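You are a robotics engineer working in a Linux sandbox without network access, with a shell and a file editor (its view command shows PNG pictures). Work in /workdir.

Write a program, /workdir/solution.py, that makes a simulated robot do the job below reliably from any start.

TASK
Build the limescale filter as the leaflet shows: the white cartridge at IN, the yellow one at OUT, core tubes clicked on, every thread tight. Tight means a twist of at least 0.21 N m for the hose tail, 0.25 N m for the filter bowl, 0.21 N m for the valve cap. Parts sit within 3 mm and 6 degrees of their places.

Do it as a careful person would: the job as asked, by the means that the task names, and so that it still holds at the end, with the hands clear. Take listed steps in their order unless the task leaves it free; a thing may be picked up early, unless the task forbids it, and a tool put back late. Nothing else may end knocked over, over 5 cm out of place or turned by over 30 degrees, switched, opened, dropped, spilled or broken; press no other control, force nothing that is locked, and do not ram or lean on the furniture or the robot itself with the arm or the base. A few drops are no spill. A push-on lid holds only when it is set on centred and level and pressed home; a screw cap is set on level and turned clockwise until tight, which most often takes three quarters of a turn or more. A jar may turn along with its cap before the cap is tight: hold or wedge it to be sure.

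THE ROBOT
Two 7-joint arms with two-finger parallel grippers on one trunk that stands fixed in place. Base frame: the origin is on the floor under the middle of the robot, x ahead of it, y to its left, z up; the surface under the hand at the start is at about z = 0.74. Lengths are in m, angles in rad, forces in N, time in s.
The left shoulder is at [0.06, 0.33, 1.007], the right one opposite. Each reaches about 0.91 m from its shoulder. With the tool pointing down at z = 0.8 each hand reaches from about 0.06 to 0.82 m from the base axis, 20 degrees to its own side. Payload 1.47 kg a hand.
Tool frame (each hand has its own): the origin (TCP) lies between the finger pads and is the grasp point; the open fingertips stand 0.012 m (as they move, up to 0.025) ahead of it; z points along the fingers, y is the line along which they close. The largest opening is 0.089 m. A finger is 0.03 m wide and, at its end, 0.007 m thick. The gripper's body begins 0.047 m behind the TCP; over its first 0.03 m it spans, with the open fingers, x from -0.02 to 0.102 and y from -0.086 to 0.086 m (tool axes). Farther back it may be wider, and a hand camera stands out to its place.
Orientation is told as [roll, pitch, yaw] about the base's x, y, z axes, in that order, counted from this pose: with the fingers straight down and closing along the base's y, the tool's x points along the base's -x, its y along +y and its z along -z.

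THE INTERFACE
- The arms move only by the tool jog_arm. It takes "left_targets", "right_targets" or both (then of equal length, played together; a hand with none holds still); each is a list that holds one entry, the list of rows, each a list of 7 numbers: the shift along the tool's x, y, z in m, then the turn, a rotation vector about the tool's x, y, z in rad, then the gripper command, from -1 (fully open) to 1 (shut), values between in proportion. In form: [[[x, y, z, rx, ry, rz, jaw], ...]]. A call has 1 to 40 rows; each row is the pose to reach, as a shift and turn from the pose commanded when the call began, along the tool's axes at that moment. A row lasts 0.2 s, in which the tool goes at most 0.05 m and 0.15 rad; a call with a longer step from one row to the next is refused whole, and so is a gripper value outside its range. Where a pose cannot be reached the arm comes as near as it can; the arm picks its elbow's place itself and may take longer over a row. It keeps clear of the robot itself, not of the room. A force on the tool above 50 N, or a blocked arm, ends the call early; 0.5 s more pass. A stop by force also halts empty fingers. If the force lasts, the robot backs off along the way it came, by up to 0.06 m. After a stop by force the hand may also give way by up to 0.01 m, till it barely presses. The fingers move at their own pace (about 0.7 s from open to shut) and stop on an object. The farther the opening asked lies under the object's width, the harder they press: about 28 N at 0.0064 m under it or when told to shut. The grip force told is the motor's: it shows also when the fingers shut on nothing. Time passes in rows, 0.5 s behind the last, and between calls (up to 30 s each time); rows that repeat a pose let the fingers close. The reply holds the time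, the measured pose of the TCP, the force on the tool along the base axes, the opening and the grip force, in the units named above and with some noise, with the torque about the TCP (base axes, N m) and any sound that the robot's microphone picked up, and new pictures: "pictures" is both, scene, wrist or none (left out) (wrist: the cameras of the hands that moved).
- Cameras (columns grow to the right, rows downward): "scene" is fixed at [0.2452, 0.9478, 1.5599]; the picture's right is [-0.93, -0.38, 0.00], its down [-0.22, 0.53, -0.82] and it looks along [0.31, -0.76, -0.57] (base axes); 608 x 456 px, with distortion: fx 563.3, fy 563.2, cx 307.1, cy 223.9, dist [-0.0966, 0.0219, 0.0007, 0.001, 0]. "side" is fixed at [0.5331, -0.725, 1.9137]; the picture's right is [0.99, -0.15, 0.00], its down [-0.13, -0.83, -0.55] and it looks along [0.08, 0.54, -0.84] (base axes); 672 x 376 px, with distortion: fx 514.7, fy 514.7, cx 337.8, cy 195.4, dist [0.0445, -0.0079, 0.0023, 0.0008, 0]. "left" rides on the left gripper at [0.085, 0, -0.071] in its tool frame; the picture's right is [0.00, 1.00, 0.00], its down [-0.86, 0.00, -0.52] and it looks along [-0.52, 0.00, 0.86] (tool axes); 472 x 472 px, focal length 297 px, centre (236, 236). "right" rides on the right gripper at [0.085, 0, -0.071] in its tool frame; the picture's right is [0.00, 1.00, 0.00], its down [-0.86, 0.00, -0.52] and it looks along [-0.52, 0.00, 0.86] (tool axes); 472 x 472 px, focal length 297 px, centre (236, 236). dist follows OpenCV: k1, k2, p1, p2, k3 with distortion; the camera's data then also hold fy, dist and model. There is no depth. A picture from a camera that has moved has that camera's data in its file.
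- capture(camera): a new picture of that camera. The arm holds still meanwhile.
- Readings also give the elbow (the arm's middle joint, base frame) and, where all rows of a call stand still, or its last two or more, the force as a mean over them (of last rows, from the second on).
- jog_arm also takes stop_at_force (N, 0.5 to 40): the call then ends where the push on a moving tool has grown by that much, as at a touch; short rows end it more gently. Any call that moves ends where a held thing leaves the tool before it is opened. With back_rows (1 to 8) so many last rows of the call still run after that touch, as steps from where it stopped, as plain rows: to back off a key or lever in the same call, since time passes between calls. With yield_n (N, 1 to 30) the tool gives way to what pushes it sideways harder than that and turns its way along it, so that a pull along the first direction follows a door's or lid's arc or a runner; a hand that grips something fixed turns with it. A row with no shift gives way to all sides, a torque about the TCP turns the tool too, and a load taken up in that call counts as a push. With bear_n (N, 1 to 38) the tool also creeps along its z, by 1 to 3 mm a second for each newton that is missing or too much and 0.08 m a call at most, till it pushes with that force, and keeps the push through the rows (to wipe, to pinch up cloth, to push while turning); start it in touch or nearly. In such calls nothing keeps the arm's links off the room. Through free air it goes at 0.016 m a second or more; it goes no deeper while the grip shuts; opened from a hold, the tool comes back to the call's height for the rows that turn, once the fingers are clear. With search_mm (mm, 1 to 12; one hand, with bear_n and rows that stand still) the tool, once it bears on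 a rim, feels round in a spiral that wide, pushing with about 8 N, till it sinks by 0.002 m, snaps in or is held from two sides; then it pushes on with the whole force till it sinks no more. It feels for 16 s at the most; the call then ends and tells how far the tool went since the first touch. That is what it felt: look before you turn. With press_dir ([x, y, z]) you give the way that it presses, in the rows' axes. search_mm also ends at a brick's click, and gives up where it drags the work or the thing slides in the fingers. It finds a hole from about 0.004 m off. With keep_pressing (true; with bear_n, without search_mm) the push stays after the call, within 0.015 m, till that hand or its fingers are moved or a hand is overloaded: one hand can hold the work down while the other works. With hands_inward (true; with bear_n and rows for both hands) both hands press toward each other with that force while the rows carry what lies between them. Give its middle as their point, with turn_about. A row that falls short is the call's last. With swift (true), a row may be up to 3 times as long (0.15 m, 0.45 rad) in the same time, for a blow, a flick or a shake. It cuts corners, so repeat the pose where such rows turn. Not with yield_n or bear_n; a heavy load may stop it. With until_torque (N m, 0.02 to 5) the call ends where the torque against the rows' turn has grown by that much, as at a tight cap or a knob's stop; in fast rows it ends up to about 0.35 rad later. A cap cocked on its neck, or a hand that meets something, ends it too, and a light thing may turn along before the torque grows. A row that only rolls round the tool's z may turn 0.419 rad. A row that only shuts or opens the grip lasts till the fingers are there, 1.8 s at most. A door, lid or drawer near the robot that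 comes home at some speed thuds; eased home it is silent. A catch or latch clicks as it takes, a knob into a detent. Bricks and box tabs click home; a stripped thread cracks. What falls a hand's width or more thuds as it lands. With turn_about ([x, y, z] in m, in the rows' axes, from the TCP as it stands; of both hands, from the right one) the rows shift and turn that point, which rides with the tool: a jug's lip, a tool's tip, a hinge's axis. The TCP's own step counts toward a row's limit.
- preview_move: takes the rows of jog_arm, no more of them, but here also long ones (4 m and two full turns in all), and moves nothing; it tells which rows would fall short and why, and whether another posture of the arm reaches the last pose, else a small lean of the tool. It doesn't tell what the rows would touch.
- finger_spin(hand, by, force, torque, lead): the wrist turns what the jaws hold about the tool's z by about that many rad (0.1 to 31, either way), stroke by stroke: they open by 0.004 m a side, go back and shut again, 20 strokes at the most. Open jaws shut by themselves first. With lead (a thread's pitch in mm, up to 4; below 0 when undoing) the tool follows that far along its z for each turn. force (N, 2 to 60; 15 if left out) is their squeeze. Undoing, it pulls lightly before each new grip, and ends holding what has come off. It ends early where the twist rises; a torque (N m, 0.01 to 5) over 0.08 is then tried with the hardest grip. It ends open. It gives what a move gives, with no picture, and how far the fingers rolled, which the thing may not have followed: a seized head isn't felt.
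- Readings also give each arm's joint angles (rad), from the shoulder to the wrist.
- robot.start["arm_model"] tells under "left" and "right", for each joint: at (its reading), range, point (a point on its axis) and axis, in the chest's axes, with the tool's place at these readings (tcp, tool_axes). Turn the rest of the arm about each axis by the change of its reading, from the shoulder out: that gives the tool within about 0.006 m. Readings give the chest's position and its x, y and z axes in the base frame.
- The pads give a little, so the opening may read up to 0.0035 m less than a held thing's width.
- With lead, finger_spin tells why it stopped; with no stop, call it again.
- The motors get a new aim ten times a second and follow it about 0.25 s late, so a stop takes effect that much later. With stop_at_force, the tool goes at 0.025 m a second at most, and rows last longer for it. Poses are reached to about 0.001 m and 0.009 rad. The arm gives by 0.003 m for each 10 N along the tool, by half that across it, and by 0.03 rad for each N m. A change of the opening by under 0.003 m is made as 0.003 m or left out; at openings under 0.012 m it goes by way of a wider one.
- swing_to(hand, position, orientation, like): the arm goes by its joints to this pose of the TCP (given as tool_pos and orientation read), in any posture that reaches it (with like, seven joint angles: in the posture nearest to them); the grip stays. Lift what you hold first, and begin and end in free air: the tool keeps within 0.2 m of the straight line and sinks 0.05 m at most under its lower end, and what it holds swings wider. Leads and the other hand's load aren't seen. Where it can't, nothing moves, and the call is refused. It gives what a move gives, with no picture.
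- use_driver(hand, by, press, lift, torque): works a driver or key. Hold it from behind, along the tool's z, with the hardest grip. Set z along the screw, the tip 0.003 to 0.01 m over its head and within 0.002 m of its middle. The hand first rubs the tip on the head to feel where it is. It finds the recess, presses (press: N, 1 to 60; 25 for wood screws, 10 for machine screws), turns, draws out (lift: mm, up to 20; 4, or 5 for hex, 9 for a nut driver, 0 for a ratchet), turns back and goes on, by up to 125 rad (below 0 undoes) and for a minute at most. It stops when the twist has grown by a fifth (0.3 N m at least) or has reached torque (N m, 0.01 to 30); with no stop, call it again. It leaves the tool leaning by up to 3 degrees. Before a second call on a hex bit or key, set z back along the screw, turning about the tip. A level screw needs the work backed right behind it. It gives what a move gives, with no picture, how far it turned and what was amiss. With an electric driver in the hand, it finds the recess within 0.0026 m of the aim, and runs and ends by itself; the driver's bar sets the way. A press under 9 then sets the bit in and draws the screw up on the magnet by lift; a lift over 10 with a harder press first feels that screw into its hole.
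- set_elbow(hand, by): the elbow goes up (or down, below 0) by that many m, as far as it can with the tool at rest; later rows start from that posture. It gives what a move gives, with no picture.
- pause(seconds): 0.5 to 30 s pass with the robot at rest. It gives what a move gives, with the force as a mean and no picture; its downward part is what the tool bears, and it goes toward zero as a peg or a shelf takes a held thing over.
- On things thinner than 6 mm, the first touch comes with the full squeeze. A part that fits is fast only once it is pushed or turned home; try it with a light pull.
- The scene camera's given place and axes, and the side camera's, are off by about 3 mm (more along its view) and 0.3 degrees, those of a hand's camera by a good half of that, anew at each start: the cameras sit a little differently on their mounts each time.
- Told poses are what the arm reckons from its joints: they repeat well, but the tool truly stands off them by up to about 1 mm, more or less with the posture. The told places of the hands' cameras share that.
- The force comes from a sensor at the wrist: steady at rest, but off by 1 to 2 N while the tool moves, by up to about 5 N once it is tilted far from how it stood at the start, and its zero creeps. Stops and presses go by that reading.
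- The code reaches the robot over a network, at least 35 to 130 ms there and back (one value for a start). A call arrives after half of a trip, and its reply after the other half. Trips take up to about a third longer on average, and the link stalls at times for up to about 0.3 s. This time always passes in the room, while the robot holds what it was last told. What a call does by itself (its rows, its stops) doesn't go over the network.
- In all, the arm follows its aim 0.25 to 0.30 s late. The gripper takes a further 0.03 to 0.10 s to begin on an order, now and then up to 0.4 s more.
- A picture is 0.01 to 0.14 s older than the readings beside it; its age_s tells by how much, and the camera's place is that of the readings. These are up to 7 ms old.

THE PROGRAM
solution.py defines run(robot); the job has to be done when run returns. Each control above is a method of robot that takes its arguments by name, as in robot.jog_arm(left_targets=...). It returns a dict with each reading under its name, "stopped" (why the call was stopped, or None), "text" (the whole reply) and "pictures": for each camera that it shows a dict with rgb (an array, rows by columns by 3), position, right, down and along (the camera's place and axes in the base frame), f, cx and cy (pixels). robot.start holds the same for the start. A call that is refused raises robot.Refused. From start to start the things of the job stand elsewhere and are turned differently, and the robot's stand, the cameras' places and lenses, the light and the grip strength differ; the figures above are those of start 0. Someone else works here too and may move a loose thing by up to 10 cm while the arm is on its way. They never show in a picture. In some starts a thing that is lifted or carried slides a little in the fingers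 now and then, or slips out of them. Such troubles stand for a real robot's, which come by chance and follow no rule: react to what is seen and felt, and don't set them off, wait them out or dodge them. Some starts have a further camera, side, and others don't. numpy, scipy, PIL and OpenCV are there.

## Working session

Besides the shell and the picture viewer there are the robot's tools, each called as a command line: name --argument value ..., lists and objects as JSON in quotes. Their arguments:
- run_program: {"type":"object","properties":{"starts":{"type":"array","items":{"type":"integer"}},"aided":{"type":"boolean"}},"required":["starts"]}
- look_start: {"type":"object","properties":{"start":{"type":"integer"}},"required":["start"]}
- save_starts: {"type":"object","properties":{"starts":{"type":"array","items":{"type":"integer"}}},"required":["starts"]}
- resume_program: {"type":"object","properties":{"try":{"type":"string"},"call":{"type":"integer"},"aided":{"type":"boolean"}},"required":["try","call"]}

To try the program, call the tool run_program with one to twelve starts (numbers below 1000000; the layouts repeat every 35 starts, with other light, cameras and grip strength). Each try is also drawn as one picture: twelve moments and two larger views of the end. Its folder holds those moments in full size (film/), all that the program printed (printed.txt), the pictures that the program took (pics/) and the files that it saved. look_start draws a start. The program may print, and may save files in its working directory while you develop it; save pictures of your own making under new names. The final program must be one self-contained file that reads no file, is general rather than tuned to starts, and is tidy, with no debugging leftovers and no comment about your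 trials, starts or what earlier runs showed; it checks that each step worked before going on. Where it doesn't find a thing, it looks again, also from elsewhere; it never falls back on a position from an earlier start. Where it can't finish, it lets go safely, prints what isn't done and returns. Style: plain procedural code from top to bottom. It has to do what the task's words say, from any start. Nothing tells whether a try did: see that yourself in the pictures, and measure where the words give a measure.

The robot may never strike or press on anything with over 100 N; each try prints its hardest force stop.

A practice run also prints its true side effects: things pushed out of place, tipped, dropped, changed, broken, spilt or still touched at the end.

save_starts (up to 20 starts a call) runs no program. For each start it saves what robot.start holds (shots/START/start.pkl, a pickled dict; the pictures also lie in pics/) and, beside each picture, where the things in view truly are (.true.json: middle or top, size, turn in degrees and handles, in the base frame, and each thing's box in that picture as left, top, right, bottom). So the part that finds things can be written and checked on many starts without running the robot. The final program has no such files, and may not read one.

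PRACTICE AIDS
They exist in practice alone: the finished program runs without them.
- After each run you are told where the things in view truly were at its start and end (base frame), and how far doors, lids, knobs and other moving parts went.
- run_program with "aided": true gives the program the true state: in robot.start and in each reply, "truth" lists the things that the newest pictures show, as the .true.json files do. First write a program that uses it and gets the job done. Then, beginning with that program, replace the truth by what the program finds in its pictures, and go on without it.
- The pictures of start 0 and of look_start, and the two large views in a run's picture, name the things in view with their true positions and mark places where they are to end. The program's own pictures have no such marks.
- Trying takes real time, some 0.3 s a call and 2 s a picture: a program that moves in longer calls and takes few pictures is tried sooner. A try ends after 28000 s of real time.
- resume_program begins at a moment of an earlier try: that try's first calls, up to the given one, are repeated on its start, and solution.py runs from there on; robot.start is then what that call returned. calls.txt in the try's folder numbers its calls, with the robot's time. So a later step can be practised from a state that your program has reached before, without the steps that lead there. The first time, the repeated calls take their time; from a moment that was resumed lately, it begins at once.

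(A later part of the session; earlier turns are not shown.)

```bash
cd /workdir; cat src/a_head.py src/b_see.py
```

```text
"""Builds the limescale filter as its leaflet shows.

The hand cameras find the head and the parts by colour and outline. Parts that lie, lean or are out of
reach are first stood up on the bare table. Then each is set on the head in the leaflet's order, and
each step is checked by sight and by feel. Units are m, rad, N and N m, in the robot's base frame.
"""
from collections import namedtuple
from functools import cache
from itertools import product
from types import SimpleNamespace

import cv2
import numpy as np
from scipy import ndimage
from scipy.spatial.transform import Rotation

# ---------------------------------------------------------------- the work

TABLE, MAT, BLOCK = 0.740, 0.747, 0.781  # heights of the table, the mat and the head's top
STICKS = 0.008  # the gaskets lie ready on sticks of this height

# Each part as stacked cylinders: radius, bottom, top, colour. The first one is the easiest to see.
SHAPE = {
    'valve': [(0.0059, 0, 0.024, 'red')],
    'strainer': [(0.008, 0.018, 0.023, 'warm'), (0.0077, 0, 0.018, 'grey')],
    'cap': [(0.014, 0, 0.025, 'white')],
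    'tail': [(0.0156, 0, 0.0244, 'warm'), (0.0059, 0.0244, 0.049, 'warm')],
    'gasket': [(0.028, 0, 0.004, 'red')],
    'tube': [(0.007, 0, 0.075, 'white')],
    'white cartridge': [(0.0173, 0, 0.064, 'white')],
    'yellow cartridge': [(0.0173, 0, 0.064, 'warm')],
    'ring': [(0.020, 0, 0.012, 'green')],
    'bowl': [(0.026, 0.014, 0.079, 'glass'), (0.0275, 0, 0.014, 'blue')],
}
# The radius of the opening at the foot and at the top.
BORES = {'cap': (0.0105, 0), 'tail': (0.0128, 0.004), 'gasket': (0.02245, 0.02245), 'tube': (0.0035, 0),
         'white cartridge': (0.0073, 0.0073), 'yellow cartridge': (0.0073, 0.0073), 'ring': (0.00745, 0.00745)}
EITHER_WAY_UP = ('valve', 'gasket', 'white cartridge', 'yellow cartridge', 'ring')
LENGTH = {kind: max(solid[2] for solid in shape) for kind, shape in SHAPE.items()}
RADIUS = {kind: max(solid[0] for solid in shape) for kind, shape in SHAPE.items()}

# The head's sockets, with x from IN to OUT: x, y, outer radius, inner radius, height of the rim.
SOCKET = {
    'IN port': (-0.1176, 0, 0.0124, 0.00824, 0.792),
    'OUT port': (0.1176, 0, 0.0124, 0.00824, 0.792),
    'valve port': (0, -0.0298, 0.01025, 0.00635, 0.792),
    'IN neck': (-0.0519, 0, 0.0218, 0.018, 0.7965),
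    'OUT neck': (0.0519, 0, 0.0218, 0.018, 0.7965),
}
BLOCK_SIDES = (-0.137, 0.137, -0.0455, 0.0375)
PLATE_SIDES = (-0.145, 0.145, -0.058, 0.050)

# How each part is fitted.
#   grip: the radius at which the pads hold it, and from where to where along it
#   tips: how high the fingertips are above its foot in the straight grip
#   gates: the heights at which its foot has to be lined up on the way down
#   stop, seat: the height of its foot where it first comes to rest, and in the end
#   rights_itself: the lean from which it safely drops onto its foot
Fitting = namedtuple('Fitting', 'grip tips gates stop seat rights_itself')
FITTING = {
    'valve': Fitting((0.0059, 0.001, 0.023), 0.014, [0.792], BLOCK, BLOCK, 0.21),
    'strainer': Fitting((0.008, 0.001, 0.023), 0.014, [0.792], BLOCK, BLOCK, 0.28),
    'cap': Fitting((0.014, 0.001, 0.024), 0.007, [0.805], 0.7875, 0.782, 0.35),
    'tail': Fitting((0.0156, 0.001, 0.024), 0.007, [0.804], 0.7875, 0.782, 0.42),
    'gasket': Fitting(None, 0.0007, [0.7965], 0.7958, BLOCK, 0),
    'tube': Fitting((0.007, 0.002, 0.073), 0.045, [0.7935], 0.7825, BLOCK, 0),
    'white cartridge': Fitting((0.0173, 0.002, 0.062), 0.036, [0.856], BLOCK, BLOCK, 0.07),
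    'yellow cartridge': Fitting((0.0173, 0.002, 0.062), 0.036, [0.856], BLOCK, BLOCK, 0.07),
    'ring': Fitting((0.020, 0.001, 0.011), 0.002, [0.856], 0.845, 0.845, 0.35),
    'bowl': Fitting((0.026, 0.018, 0.076), 0.045, [0.857, 0.7965], 0.794, 0.785, 0.14),
}

# Threads: the pitch in mm, and the twist that the task calls tight.
THREAD = {'cap': (1.8, 0.21), 'tail': (1.8, 0.21), 'bowl': (3.0, 0.25)}

# The leaflet's steps.
STEPS = [
    ('valve', 'valve port'), ('strainer', 'IN port'), ('strainer', 'OUT port'),
    ('cap', 'valve port'), ('tail', 'IN port'), ('tail', 'OUT port'),
    ('gasket', 'IN neck'), ('gasket', 'OUT neck'), ('tube', 'IN neck'), ('tube', 'OUT neck'),
    ('white cartridge', 'IN neck'), ('yellow cartridge', 'OUT neck'),
    ('ring', 'IN neck'), ('ring', 'OUT neck'), ('bowl', 'IN neck'), ('bowl', 'OUT neck'),
]

# ---------------------------------------------------------------- the robot

SIDE = {'left': 1, 'right': -1}
WIDEST = 0.089
CAMERA = np.array([0.085, 0, -0.071])  # in the tool frame
UP = np.array([0.0, 0.0, 1.0])
FINGERS_DOWN = np.diag([-1.0, 1.0, -1.0])

# The top view in which things are searched for and the way is planned: corner, cell size, cells.
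CORNER, CELL, GRID = np.array([0.2, -0.62]), 0.002, (380, 680)

# What the program knows: the robot's last reply, its cameras, and where things are.
now = SimpleNamespace()


class Trouble(Exception):
    """A step did not go as it should."""


# ---------------------------------------------------------------- geometry


def unit(vector):
    return vector / (np.linalg.norm(vector, axis=-1, keepdims=True) + 1e-12)


def turn(rotation_vector):
    return cv2.Rodrigues(np.asarray(rotation_vector, float))[0]


def ramp(value, low, high):
    return np.clip((value - low) / (high - low), 0, 1)


def direction(yaw, tilt):
    return np.array([np.cos(yaw) * np.sin(tilt), np.sin(yaw) * np.sin(tilt), np.cos(tilt)])


def tilt_of(axis):
    return float(np.arccos(np.clip(axis[2], -1, 1)))


def across(axis):
    """Two unit vectors square to the axis and to each other; the first is level."""
    x, y, z = axis
    level = np.hypot(x, y)
    c, s = (x / level, y / level) if level > 1e-6 else (1.0, 0.0)
    return np.array([[-s, c, 0.0], [-z * c, -z * s, level]])


def spokes(count):
    angles = np.arange(count) * 2 * np.pi / count
    return np.column_stack([np.cos(angles), np.sin(angles)])


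SPOKES = spokes(16)


def new_part(kind, middle, axis=UP):
    """A part by its middle and the direction from its foot to its top."""
    return SimpleNamespace(kind=kind, middle=np.array(middle, float), axis=unit(np.array(axis, float)))


def foot_of(part):
    return part.middle - part.axis * LENGTH[part.kind] / 2


def rims(part):
    """The points of both rims of each of the part's cylinders."""
    around, foot = SPOKES @ across(part.axis), foot_of(part)
    return np.array([np.vstack([foot + low * part.axis + radius * around, foot + high * part.axis + radius * around])
                     for radius, low, high, _ in SHAPE[part.kind]])


def on_head(points, head):
    """Takes points from the head's own frame to the base frame. A head is x, y and yaw."""
    return np.asarray(points, float) @ turn(head[2] * UP).T + [head[0], head[1], 0]


def spot_of(socket, head):
    """The point on the floor under a socket."""
    return on_head([*SOCKET[socket][:2], 0], head)


def box(xs, ys, zs):
    return np.array(list(product(xs, ys, zs)), float)


def head_solids(head):
    """The head as convex solids, each a set of points."""
    solids = [box(PLATE_SIDES[:2], PLATE_SIDES[2:], [MAT, MAT + 0.002]),
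              box(BLOCK_SIDES[:2], BLOCK_SIDES[2:], [MAT, BLOCK])]
    for x, y, radius, _, top in SOCKET.values():
        solids.append(np.array([[x + radius * c, y + radius * s, z] for c, s in SPOKES for z in (BLOCK, top)]))
    return [on_head(solid, head) for solid in solids]


def tip_length(gap):
    """How far the fingertips stand ahead of the TCP: they swing forward as they close."""
    return np.sqrt(0.055 ** 2 - (gap / 2 - 0.009) ** 2) - 0.030


def finger_solids(gap):
    """Both fingers and their links in the tool frame, as convex solids."""
    tip, pad = tip_length(gap), gap / 2
    finger = np.vstack([box([-0.0145, 0.0145], [pad, pad + 0.007], [tip, tip - 0.040]),
                        box([-0.009, 0.009], [pad + 0.014], [tip - 0.010, tip - 0.040])])
    link = np.vstack([box([-0.014, 0.014], [pad, pad + 0.021], [tip - 0.038]),
                      box([-0.014, 0.014], [0.012, max(pad + 0.042, 0.062)], [-0.060])])
    return [solid * [1, side, 1] for solid in (finger, link) for side in (1, -1)]


# ---------------------------------------------------------------- pictures


def aim(view, error):
    """Sets the camera's place and axes from the told ones and the error of its mount."""
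    eye, axes = view.told
    view.eye, view.axes = eye + axes @ error[:3], axes @ turn(error[3:])


def project(view, points):
    local = (points - view.eye) @ view.axes
    return view.centre + view.focal * local[..., :2] / np.maximum(local[..., 2:], 0.005)


def fill(image, pixels, value):
    """Paints the convex hull of these pixel positions."""
    corners = np.round(np.clip(pixels, -3000, 3000) * 8).astype(np.int32)
    cv2.fillConvexPoly(image, cv2.convexHull(corners), value, cv2.LINE_8, 3)


def covered(view, solids, margin):
    """The pixels that these solids cover, and those within the margin."""
    image = np.zeros(view.image.shape[:2], np.uint8)
    for solid in solids:
        if ((solid - view.eye) @ view.axes[:, 2]).max() > 0.01:
            fill(image, project(view, solid), 1)
    return cv2.dilate(image, np.ones((2 * margin + 1,) * 2, np.uint8)) > 0


def colours(rgb, hand, clear):
    """For each colour of the job, how much each pixel has it, from 0 to 1."""
    image = cv2.GaussianBlur(rgb.astype(np.float32) / 255, (0, 0), 0.8)
    red, green, blue = cv2.split(image)
    table = (green > 1.03 * red) & (green > 1.1 * blue) & (green < 1.5 * blue) & (green > 0.25)
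    if table.sum() > 15000:
        seen = np.median(image[table][::20], axis=0)
        now.balance[hand] = (np.array([0.78, 1.0, 0.81]) * seen[1] / seen).astype(np.float32)
    image = image * (1 + (now.balance[hand] - 1) * ramp(green, 1.0, 0.6)[..., None]) + 0.02  # highlights stay white
    hue, saturation, value = cv2.split(cv2.cvtColor(image, cv2.COLOR_RGB2HSV))
    hue = (hue + 40) % 360 - 40

    def hued(low, high, soft):
        return ramp(hue, low - soft, low + soft) * ramp(hue, high + soft, high - soft)

    leafy = hued(85, 165, 10) * ramp(saturation, 0.08, 0.15)
    plain = ramp(saturation, 0.36, 0.24) * (1 - leafy)
    # Brightness counts against that of the mat nearby; the table is about twice as bright.
    least = image.min(axis=2)
    level, ground = (least / (1 + 0.8 * leafy))[4::8, 4::8], (clear & (saturation < 0.35))[4::8, 4::8]
    level = np.where(ground, level, np.percentile(level[ground], 40) if ground.any() else 0.3)
    level = cv2.blur(ndimage.percentile_filter(level, 35, 15).astype(np.float32), (5, 5))
    gain = least / cv2.resize(np.clip(level, 0.17, 0.42), least.shape[::-1])
    lit = value * (cv2.blur(leafy, (121, 121)) + 0.1) / (cv2.blur(leafy * value, (121, 121)) + 0.05)
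    tint = {
        'red': hued(-22, 14, 4) * ramp(saturation, 0.3, 0.5) * ramp(value, 0.08, 0.14),
        'warm': hued(16, 66, 5) * ramp(saturation, 0.22, 0.42) * ramp(value, 0.08, 0.14),
        'green': leafy * np.maximum(ramp(saturation, 0.27, 0.36) * ramp(lit, 0.7, 0.9), ramp(lit, 1.15, 1.3)),
        'blue': hued(200, 245, 6) * ramp(saturation, 0.38, 0.52),
        'glass': np.maximum(hued(170, 240, 10) * ramp(saturation, 0.07, 0.14), 0.6 * plain * ramp(gain, 1.5, 2)),
        'white': plain * ramp(gain, 1.15, 1.7),
        'grey': plain * np.maximum(ramp(gain, 1.1, 1.4), ramp(cv2.blur(leafy, (31, 31)), 0.2, 0.4)),
        'mat': plain * ramp(gain, 1.6, 1.3),
        'table': leafy,
        'any': np.ones_like(gain),
    }
    return {name: np.asarray(share, np.float32) for name, share in tint.items()}


def make_view(hand, picture, position, rotation, gap):
    """A hand camera's picture with its geometry, its colours and the pixels that the fingers leave clear."""
    left, _, right = np.linalg.svd(np.column_stack([picture['right'], picture['down'], picture['along']]))
    view = SimpleNamespace(hand=hand, told=(np.array(picture['position']), left @ right), focal=picture['f'],
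                           centre=np.array([picture['cx'], picture['cy']]) - 0.5,
                           image=cv2.GaussianBlur(picture['rgb'].astype(np.float32), (0, 0), 0.6))
    aim(view, now.mount_error[hand])
    view.clear = ~covered(view, [position + solid @ rotation.T for solid in finger_solids(gap)], 3)
    view.clear[-22:] = False
    view.tint = colours(picture['rgb'], hand, view.clear)
    view.free = view.clear.astype(np.float32)
    return view


def hide(views, solids):
    """Leaves out of the views what these solids cover."""
    for view in views:
        view.free = (view.clear & ~covered(view, solids, 2)).astype(np.float32)


def from_above(views, colour, height):
    """The share of the views that show the colour at each cell of the grid at this height."""
    total, count = np.zeros(GRID, np.float32), np.zeros(GRID, np.float32)
    for view in views:
        lens = np.array([[view.focal, 0, view.centre[0]], [0, view.focal, view.centre[1]], [0, 0, 1]])
        plane = np.column_stack([[0, CELL, 0], [CELL, 0, 0], np.append(CORNER, height) - view.eye])
        for target, image in (total, view.tint[colour] * view.free), (count, view.free):
            target += cv2.warpPerspective(image, lens @ view.axes.T @ plane, GRID[::-1],
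                                          flags=cv2.INTER_LINEAR | cv2.WARP_INVERSE_MAP)
    return total / np.maximum(count, 0.5)


def cells_of(points):
    """Row and column of the grid under each point."""
    cells = np.round((np.asarray(points)[..., :2] - CORNER) / CELL).astype(int)
    return np.clip(cells[..., 0], 0, GRID[0] - 1), np.clip(cells[..., 1], 0, GRID[1] - 1)


def fill_grid(grid, points, value):
    fill(grid, ((points[:, :2] - CORNER) / CELL)[:, ::-1], value)


def disc(radius):
    size = int(round(radius / CELL))
    return cv2.getStructuringElement(cv2.MORPH_ELLIPSE, (2 * size + 1,) * 2)


def climb(score, start, steps, halvings):
    """Pattern search for the values with the best score."""
    best, steps = np.array(start, float), np.array(steps, float)
    top = score(best)
    for _ in range(halvings):
        for _ in range(6):
            before = top
            for index, sign in product(np.flatnonzero(steps), (1, -1)):
                trial = best.copy()
                trial[index] += sign * steps[index]
                value = score(trial)
                if value > top:
                    best, top = trial, value
            if top < before + 0.003:
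                break
        steps = steps / 2
    return best, top


# ---------------------------------------------------------------- fitting outlines to edges


def nearest_edges(view, pixels, normals, reach):
    """Along each normal, the offset in pixels of the likeliest edge, and how clear it is."""
    offsets = np.arange(-reach - 1, reach + 1.01, 0.5)
    spots = (pixels[:, None] + offsets[:, None] * normals[:, None]).astype(np.float32)
    profile = cv2.remap(view.image, spots[..., 0], spots[..., 1], cv2.INTER_CUBIC, borderMode=cv2.BORDER_REPLICATE)
< truncated lines 339-411 >
... high - chamfer)]
        pieces += [line([x, side * y, low], [x, side * y, high], int((high - low) / 0.002) + 1) for side in (1, -1)]
    pieces += [circle((0, 0, z), bore) for z, bore in zip((0, LENGTH[part.kind]), BORES.get(part.kind, ())) if bore]
    points, along = (np.vstack(column) for column in zip(*pieces))
    rays, seen = np.array([distance, 0, height]) - points, np.ones(len(points))
    for radius, low, high, _ in shape:
        a, b = (rays[:, :2] ** 2).sum(axis=1) + 1e-12, (points[:, :2] * rays[:, :2]).sum(axis=1)
        square = b * b - a * ((points[:, :2] ** 2).sum(axis=1) - (radius - 2e-4) ** 2)
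        root = np.sqrt(np.maximum(square, 0))
        ends = (np.array([[low + 6e-4], [high - 6e-4]]) - points[:, 2]) / (rays[:, 2] + 1e-12)
        enter = np.maximum(np.maximum((-b - root) / a, ends.min(axis=0)), 0)
        seen[(square > 0) & (enter < np.minimum((root - b) / a, ends.max(axis=0)))] = 0
    points = foot + points @ frame
    return project(view, points), project(view, points + 1e-4 * along @ frame), seen


def fit_part(part, views, shift_spread, tilt_spread, reaches=(4, 3, 2, 1.5), frame=np.eye(3)):
    """The part, shifted and turned along the frame's axes onto the pictures' edges, and the share that fits."""
    def moved(changes):
        return new_part(part.kind, part.middle + frame @ changes[:3], turn(frame @ changes[3:]) @ part.axis)

    changes, share = fit_edges(views, lambda changes, view: part_outline(moved(changes), view),
                               [*shift_spread, *tilt_spread], reaches)
    return moved(changes), share


# ---------------------------------------------------------------- finding the head


def head_edges():
    """The head's rims and top edges in its own frame: points and directions."""
    pieces = []
    for name, (x, y, outer, inner, top) in SOCKET.items():
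        pieces += [circle((x, y, top), outer), circle((x, y, top), inner)]
        if 'neck' in name:
            pieces.append(circle((x, y, 0.791), 0.00316, 12))
    x0, x1, y0, y1 = BLOCK_SIDES
    corners = [[x0, y0], [x1, y0], [x1, y1], [x0, y1], [x0, y0]]
    for start, end, count in zip(corners, corners[1:], (30, 10, 30, 10)):
        pieces.append(line([*start, BLOCK - 0.0024], [*end, BLOCK - 0.0024], count))
    return [np.vstack(column) for column in zip(*pieces)]


HEAD_POINTS, HEAD_ALONG = head_edges()


def head_outline(head, view, socket=None):
    """The head's edges in the picture; with a socket, those near it count the most."""
    distance = np.linalg.norm(HEAD_POINTS[:, :2] - SOCKET[socket][:2], axis=1) if socket else np.zeros(len(HEAD_POINTS))
    return (project(view, on_head(HEAD_POINTS, head)), project(view, on_head(HEAD_POINTS + 1e-4 * HEAD_ALONG, head)),
            1 / (1 + (distance / 0.04) ** 2))


def fit_head(head, views, spread, reaches, socket=None):
    """The head laid on the pictures' edges, and the share of its outline that fits."""
    changes, share = fit_edges(views, lambda changes, view: head_outline(head + changes, view, socket),
                               [spread, spread, 6 * spread], reaches)
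    return head + changes, share


def fit_mount(head, views):
    """Learns from views of the head how one hand's camera sits on its mount; returns the head."""
    def outline(changes, view):
        aim(view, changes[3:])
        return head_outline(head + changes[:3], view)

    changes, share = fit_edges(views, outline, [0.003, 0.003, 0.02] + [0.002] * 3 + [0.003] * 3,
                               (8, 6, 5, 4, 3, 3, 2, 2, 1.5))
    for view in views:
        now.mount_error[view.hand] = changes[3:]
        aim(view, changes[3:])
    return head + changes[:3], share


def search_head(views):
    """The blue block with brass ports; the valve port, off its middle line, tells IN from OUT."""
    hide(views, [])
    blue, brass = from_above(views, 'blue', BLOCK), from_above(views, 'warm', 0.790)
    brass = cv2.blur(brass, (9, 9))
    x0, x1, y0, y1 = BLOCK_SIDES
    inside = box(np.linspace(x0 + 0.004, x1 - 0.004, 24), np.linspace(y0 + 0.004, y1 - 0.004, 8), [0])
    outside = np.vstack([box(np.linspace(x0, x1, 24), [y0 - 0.02, y1 + 0.02], [0]),
                         box([x0 - 0.015, x1 + 0.015], np.linspace(y0, y1, 8), [0])])
    ports = [[x, y, 0] for name, (x, y, *_) in SOCKET.items() if 'port' in name]

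    def score(head):
        return (blue[cells_of(on_head(inside, head))].mean() - blue[cells_of(on_head(outside, head))].mean()
                + brass[cells_of(on_head(ports, head))].mean())

    mass = cv2.GaussianBlur(blue, (0, 0), 0.05 / CELL)
    middle = CORNER + CELL * np.array(np.unravel_index(mass.argmax(), GRID))
    found = [climb(score, [*middle, yaw], [0.016, 0.016, 0.16], 5) for yaw in np.arange(12) * np.pi / 6]
    head, value = max(found, key=lambda result: result[1])
    return head if value > 0.6 else None


# ---------------------------------------------------------------- finding the parts


def to_patch(view, middle, points):
    """Where points show in a patch of the picture around the middle, in mm at the middle's distance."""
    return (project(view, points) - project(view, middle)) * ((middle - view.eye) @ view.axes[:, 2]) / view.focal * 1000


def patch(view, middle, half, image):
    """The part of an image that lies within so many mm around the middle."""
    scale = view.focal / max((middle - view.eye) @ view.axes[:, 2], 0.01) / 1000
    corner = project(view, middle) - scale * half
    return cv2.warpAffine(image, np.array([[scale, 0, corner[0]], [0, scale, corner[1]]]), (2 * half + 1,) * 2,
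                          flags=cv2.INTER_LINEAR | cv2.WARP_INVERSE_MAP)


def patch_size(kind):
    return int(1150 * np.hypot(RADIUS[kind], LENGTH[kind] / 2)) + 6


def stencils(part, view):
    """In a patch around the part: the pixels of each of its cylinders, and a band around them all."""
    shape, half, foot = SHAPE[part.kind], patch_size(part.kind), foot_of(part)
    label, height = np.zeros((2 * half + 1,) * 2, np.uint8), (view.eye - foot) @ part.axis
    pixels = to_patch(view, part.middle, rims(part)) + half
    for index in sorted(range(len(shape)), key=lambda i: -abs(shape[i][1] + shape[i][2] - 2 * height)):
        fill(label, pixels[index], index + 1)
    bore = BORES.get(part.kind, (0, 0))[int(height > 0)]
    if bore and not 0 < height < LENGTH[part.kind]:
        hole = foot + part.axis * LENGTH[part.kind] * (height > 0) + bore * SPOKES @ across(part.axis)
        fill(label, to_patch(view, part.middle, hole) + half, 0 if part.kind == 'gasket' else 9)
    band = (cv2.dilate(label, np.ones((9, 9), np.uint8)) > 0) & (label == 0)
    return [(label == index + 1).astype(np.float32) for index in range(len(shape))], band.astype(np.float32)


def likeness(part, views):
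    """How well the part's colours fill its outline and stop there (1 at best), and in how many views."""
    half, total, count = patch_size(part.kind), 0.0, 0.0
    for view in views:
        insides, band = stencils(part, view)
        free, value, weights = patch(view, part.middle, half, view.free), 0.0, 1e-6
        for inside, (_, _, _, colour) in zip(insides, SHAPE[part.kind]):
            tint = patch(view, part.middle, half, view.tint[colour]) * free
            area = np.vdot(inside, free)
            weight = area ** 0.5 * (0.5 if colour == 'grey' else 1)
            value += weight * (np.vdot(inside, tint) / (area + 1) - np.vdot(band, tint) / (np.vdot(band, free) + 1))
            weights += weight
        share = (np.vdot(sum(insides), free) / (sum(insides).sum() + 1)) ** 2
        total, count = total + share * value / weights, count + share
    return float(total / (count + 0.05)), float(count)


def views_of(part, views, count):
    """The nearest views that show the part."""
    nearest = sorted(views, key=lambda view: np.linalg.norm(view.eye - part.middle))
    return [view for view in nearest if is_free(view, project(view, rims(part)[0])).mean() > 0.6][:count]


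def scan(poses, views, span):
    """Each pose shifted by up to span mm on the level to where it explains the most; the best come first."""
    kind, middle = poses[0].kind, poses[0].middle
    shifts = box(*[np.arange(-span, span + 1, 1 + span // 15) / 1000] * 2, [0])
    half, play = patch_size(kind), int(1.3 * span) + 16
    colours_of_kind = [solid[3] for solid in SHAPE[kind]]
    scores = np.zeros((len(poses), len(shifts)))
    for view in views:
        evidence = {colour: patch(view, middle, half + play, (view.tint[colour] - 0.4) * view.free)
                    for colour in colours_of_kind}
        for score, part in zip(scores, poses):
            insides, band = stencils(part, view)
            band *= 600 * RADIUS[kind] * LENGTH[kind] * 1000 / (band.sum() + 1) / len(insides)
            match = sum(cv2.matchTemplate(evidence[colour], inside - band, cv2.TM_CCORR) * (0.4 if colour == 'grey' else 1)
                        for inside, colour in zip(insides, colours_of_kind))
            spots = (to_patch(view, middle, part.middle + shifts) + play).astype(np.float32)
            score += cv2.remap(match, spots[None], None, cv2.INTER_LINEAR, borderMode=cv2.BORDER_REPLICATE)[0]
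    order = np.argsort(-scores.max(axis=1))
    return [new_part(kind, poses[i].middle + shifts[scores[i].argmax()], poses[i].axis) for i in order]


def floor_at(point):
    return float(now.floor[cells_of(point)])


def resting(kind, place, axis, lift=0):
    """A part that rests at this place in this attitude, so far above the floor."""
    part = new_part(kind, [place[0], place[1], 0], axis)
    points = rims(part).reshape(-1, 3)
    part.middle[2] = (now.floor[cells_of(points)] - points[:, 2]).max() + lift
    return part


def attitudes(kind):
    """The directions in which a part's axis may come to rest."""
    if kind in ('gasket', 'ring'):
        return [UP]
    ends = 1 if kind in EITHER_WAY_UP else 2
    tilts = [np.pi / 2] + [1.92] * (kind == 'tail')
    return [UP, -UP][:ends] + [direction(yaw, tilt) for yaw in np.arange(8 * ends) * np.pi / 8 for tilt in tilts]


def seeds(kind, views, count):
    """Places where the views agree on the kind's first colour over about its width."""
    radius, low, high, colour = SHAPE[kind][0]
    outer = disc(radius + 0.008).astype(np.float32)
    distance = CELL * np.hypot(*(np.indices(outer.shape) - len(outer) // 2))
    inner = ((distance <= radius) & (distance >= (kind == 'gasket') * 0.022)).astype(np.float32)
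    kernel = inner / inner.sum() - 1.2 * (outer - inner) / (outer - inner).sum()

    def response(height):
        return cv2.filter2D(from_above(views, colour, MAT - 0.004 + height) ** 1.5, -1, kernel)

    standing = response(0.014) if kind == 'gasket' else (response(0.8 * low + 0.2 * high) + response(high)) / 2
    fit = np.maximum(standing, response(min(radius, high))) * now.area
    peaks = np.argwhere((fit == cv2.dilate(fit, disc(0.022))) & (fit > 0.04))
    return [CORNER + CELL * peak for peak in sorted(peaks, key=lambda peak: -fit[tuple(peak)])[:count]]


def sharpen(part, views):
    """The part fitted to the edges, and its merit by colour and edges together."""
    uneven = np.ptp(now.floor[cells_of(part.middle + 1.3 * (rims(part) - part.middle))]) > 0.001
    tilt = 0.1 if 0.7 < tilt_of(part.axis) < 2.5 or (uneven and part.kind == 'ring') else 0.002
    part, share = fit_part(part, views, [0.002, 0.002, 0.001 if uneven else 0.0002], [tilt] * 3)
    unusual = 0.25 * (LENGTH[part.kind] > 0.06 and part.kind != 'bowl' and tilt_of(part.axis) > 0.7) + 0.1 * (part.axis[2] < -0.7)
    return part, likeness(part, views)[0] + 0.5 * share - unusual


def best_pose(kind, place, views, span):
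    """The likeliest pose of such a part within span mm of the place, and its merit."""
    views, guesses = views_of(resting(kind, place, UP), views, 5), [((resting(kind, place, UP), 0.0), 0)]
    for lift in (0, STICKS) if kind == 'gasket' else (0,):
        poses = scan([resting(kind, place, axis, lift) for axis in attitudes(kind)], views, span)[:4]
        if max(likeness(part, views)[0] for part in poses) > 0.15:
            poses = scan([resting(kind, part.middle, part.axis, lift) for part in poses], views, 6)[:3]
            guesses += [(sharpen(part, views), bonus) for part, bonus in zip(poses, (0.08, 0.03, 0))]
    return max(guesses, key=lambda guess: guess[0][1] + guess[1])[0]


def overlap(one, other):
    """Whether two parts would take up the same room."""
    spines = [part.middle + np.linspace(-0.4, 0.4, 7)[:, None] * LENGTH[part.kind] * part.axis for part in (one, other)]
    distance = np.linalg.norm(spines[0][:, None] - spines[1], axis=2).min()
    return distance < max(RADIUS[one.kind], RADIUS[other.kind]) + 0.003


def solids_of(parts):
    return [solid for part in parts for solid in rims(part)]


def search_parts(kinds, views, known, sure):
    """Finds parts of the listed kinds, other than the known ones; the clear ones then make way for the rest."""
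    missing, found = list(kinds), []
    for enough, count in [(0.95, 2), (0.75, 4)] + [(0.55, 8)] * (not sure):
        hide(views, head_solids(now.head) + solids_of(known + found))
        candidates = [best_pose(kind, place, views, 28) for kind in sorted(set(missing))
                      for place in seeds(kind, views, count * missing.count(kind))]
        for part, merit in sorted(candidates, key=lambda guess: -guess[1]):
            if merit > enough and part.kind in missing and not any(overlap(part, other) for other in known + found):
                missing.remove(part.kind)
                found.append(part)
                part.value = merit  #D
        now.candidates = getattr(now, 'candidates', []) + candidates  #D
    return found


def map_ground(views, solids):
    """Maps the bare table, the floor's height, where parts may be, and how high other things may rise."""
    hide(views, solids)
    table, mat = from_above(views, 'table', TABLE), from_above(views, 'mat', MAT)
    now.bare = cv2.morphologyEx((table > 0.4).astype(np.uint8), cv2.MORPH_OPEN, disc(0.006))
    top, board = np.zeros(GRID, np.uint8), np.zeros(GRID, np.uint8)
    fill(top, cv2.findNonZero(now.bare)[:, 0], 1)
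    labels, _ = ndimage.label(cv2.morphologyEx(top * (mat > 0.5), cv2.MORPH_OPEN, disc(0.004)))
    dark = labels == np.bincount(labels[labels > 0]).argmax()
    fill(board, cv2.boxPoints(cv2.minAreaRect(cv2.findNonZero(dark.astype(np.uint8)))), 1)
    board = cv2.dilate(board, disc(0.004))
    now.floor = np.where(board, MAT, TABLE)
    now.bare[board > 0] = 0
    ground = board | now.bare
    now.area = cv2.erode(top, disc(0.012)) * cv2.morphologyEx(ground, cv2.MORPH_CLOSE, disc(0.07))
    other = top * (1 - ground) * (from_above(views, 'any', TABLE) > 0.5)
    other = cv2.dilate(cv2.morphologyEx(other, cv2.MORPH_OPEN, disc(0.024)), disc(0.016)) * other
    now.clutter = 2.5 * CELL * ndimage.distance_transform_edt(1 - ground) * other
```

```bash
cd /workdir; sed -n 135,220p src/b_see.py
```

```text
# ---------------------------------------------------------------- fitting outlines to edges


def nearest_edges(view, pixels, normals, reach):
    """Along each normal, the offset in pixels of the likeliest edge, and how clear it is."""
    offsets = np.arange(-reach - 1, reach + 1.01, 0.5)
    spots = (pixels[:, None] + offsets[:, None] * normals[:, None]).astype(np.float32)
    profile = cv2.remap(view.image, spots[..., 0], spots[..., 1], cv2.INTER_CUBIC, borderMode=cv2.BORDER_REPLICATE)
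    slope, offsets = np.linalg.norm(profile[:, 2:] - profile[:, :-2], axis=2), offsets[2:-2]
    before, here, after = slope[:, :-2], slope[:, 1:-1], slope[:, 2:]
    merit = ((here >= before) & (here >= after)) * np.minimum(here, 60) * np.exp(-0.85 * (offsets / reach) ** 2)
    best = np.arange(len(pixels)), merit.argmax(axis=1)
    shift = 0.5 * (before - after)[best] / np.minimum((before - 2 * here + after)[best], -1e-6)
    return offsets[best[1]] + 0.5 * np.clip(shift, -1, 1), ramp(here[best], 3, 23) * (merit[best] > 0)


def is_free(view, pixels):
    rows, columns = view.free.shape
    column, row = np.round(np.clip(pixels, 0, [columns - 1, rows - 1])).astype(int).T
    return (view.free[row, column] > 0) & (pixels > 3).all(axis=1) & (pixels < [columns - 4, rows - 4]).all(axis=1)


def fit_edges(views, outline, spread, reaches):
    """The changes, each about as likely as its spread, that lay an outline on the pictures' edges.

    outline(changes, view) gives pixels, pixels a little further along the outline, and their weights.
    Also returns the share of the outline in view that has an edge on it.
    """
    changes, spread = np.zeros(len(spread)), np.array(spread, float)
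    for reach in reaches:
        gaps, slopes, weights, expected = [], [], [], 1e-6
        for view in views:
            pixels, further, weight = outline(changes, view)
            weight = weight * is_free(view, pixels)
            used = weight > 0
            if not used.any():
                continue
            normals = unit(further - pixels)[used, ::-1] * [1, -1]
            gap, clearness = nearest_edges(view, pixels[used], normals, reach)
            moves = [(outline(changes + step, view)[0] - pixels)[used] for step in np.diag(spread * 1e-3)]
            slopes.append((np.array(moves) * normals).sum(axis=2).T / 1e-3)
            gaps.append(gap)
            weights.append(weight[used] * clearness)
            expected += weight.sum()
        if not gaps:
            return changes, 0.0
        gaps, slopes, weights = np.concatenate(gaps), np.vstack(slopes), np.concatenate(weights)
        step = np.zeros(len(spread))
        for _ in range(6):
            trust = weights / (1 + ((slopes @ step - gaps) / (0.25 * reach + 0.1)) ** 2)
            step = np.linalg.solve((slopes.T * trust) @ slopes + np.eye(len(spread)),
                                   (slopes.T * trust) @ gaps - changes / spread)
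        changes = changes + step * spread
    return changes, float(weights[np.abs(slopes @ step - gaps) < 0.8].sum() / expected)


@cache
def circle(centre, radius, count=32):
    """Points of a level circle and its direction at each."""
    around = np.column_stack([spokes(count), np.zeros(count)])
    return np.array(centre) + radius * around, around[:, [1, 0, 2]] * [-1, 1, 0]


def line(start, end, count):
    start, end = np.array(start), np.array(end)
    return start + np.linspace(0.08, 0.92, count)[:, None] * (end - start), np.tile(unit(end - start), (count, 1))


def part_outline(part, view):
    """The part's rims and sides in the picture, with no weight where the part itself hides them."""
    foot, shape = foot_of(part), SHAPE[part.kind]
    height = (view.eye - foot) @ part.axis
    toward = view.eye - foot - height * part.axis
    distance = np.linalg.norm(toward) + 1e-9
    frame = np.array([toward / distance, np.cross(part.axis, toward / distance), part.axis])
    pieces = []
    for radius, low, high, _ in shape:
        chamfer = min(0.0005, (high - low) / 8)
        x = min(radius / distance, 1) * radius
        y = np.sqrt(radius ** 2 - x ** 2)
        pieces += [circle((0, 0, z), radius) for z in (low + chamfer, high - chamfer)]
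        pieces += [line([x, side * y, low], [x, side * y, high], int((high - low) / 0.002) + 1) for side in (1, -1)]
    pieces += [circle((0, 0, z), bore) for z, bore in zip((0, LENGTH[part.kind]), BORES.get(part.kind, ())) if bore]
    points, along = (np.vstack(column) for column in zip(*pieces))
    rays, seen = np.array([distance, 0, height]) - points, np.ones(len(points))
    for radius, low, high, _ in shape:
```

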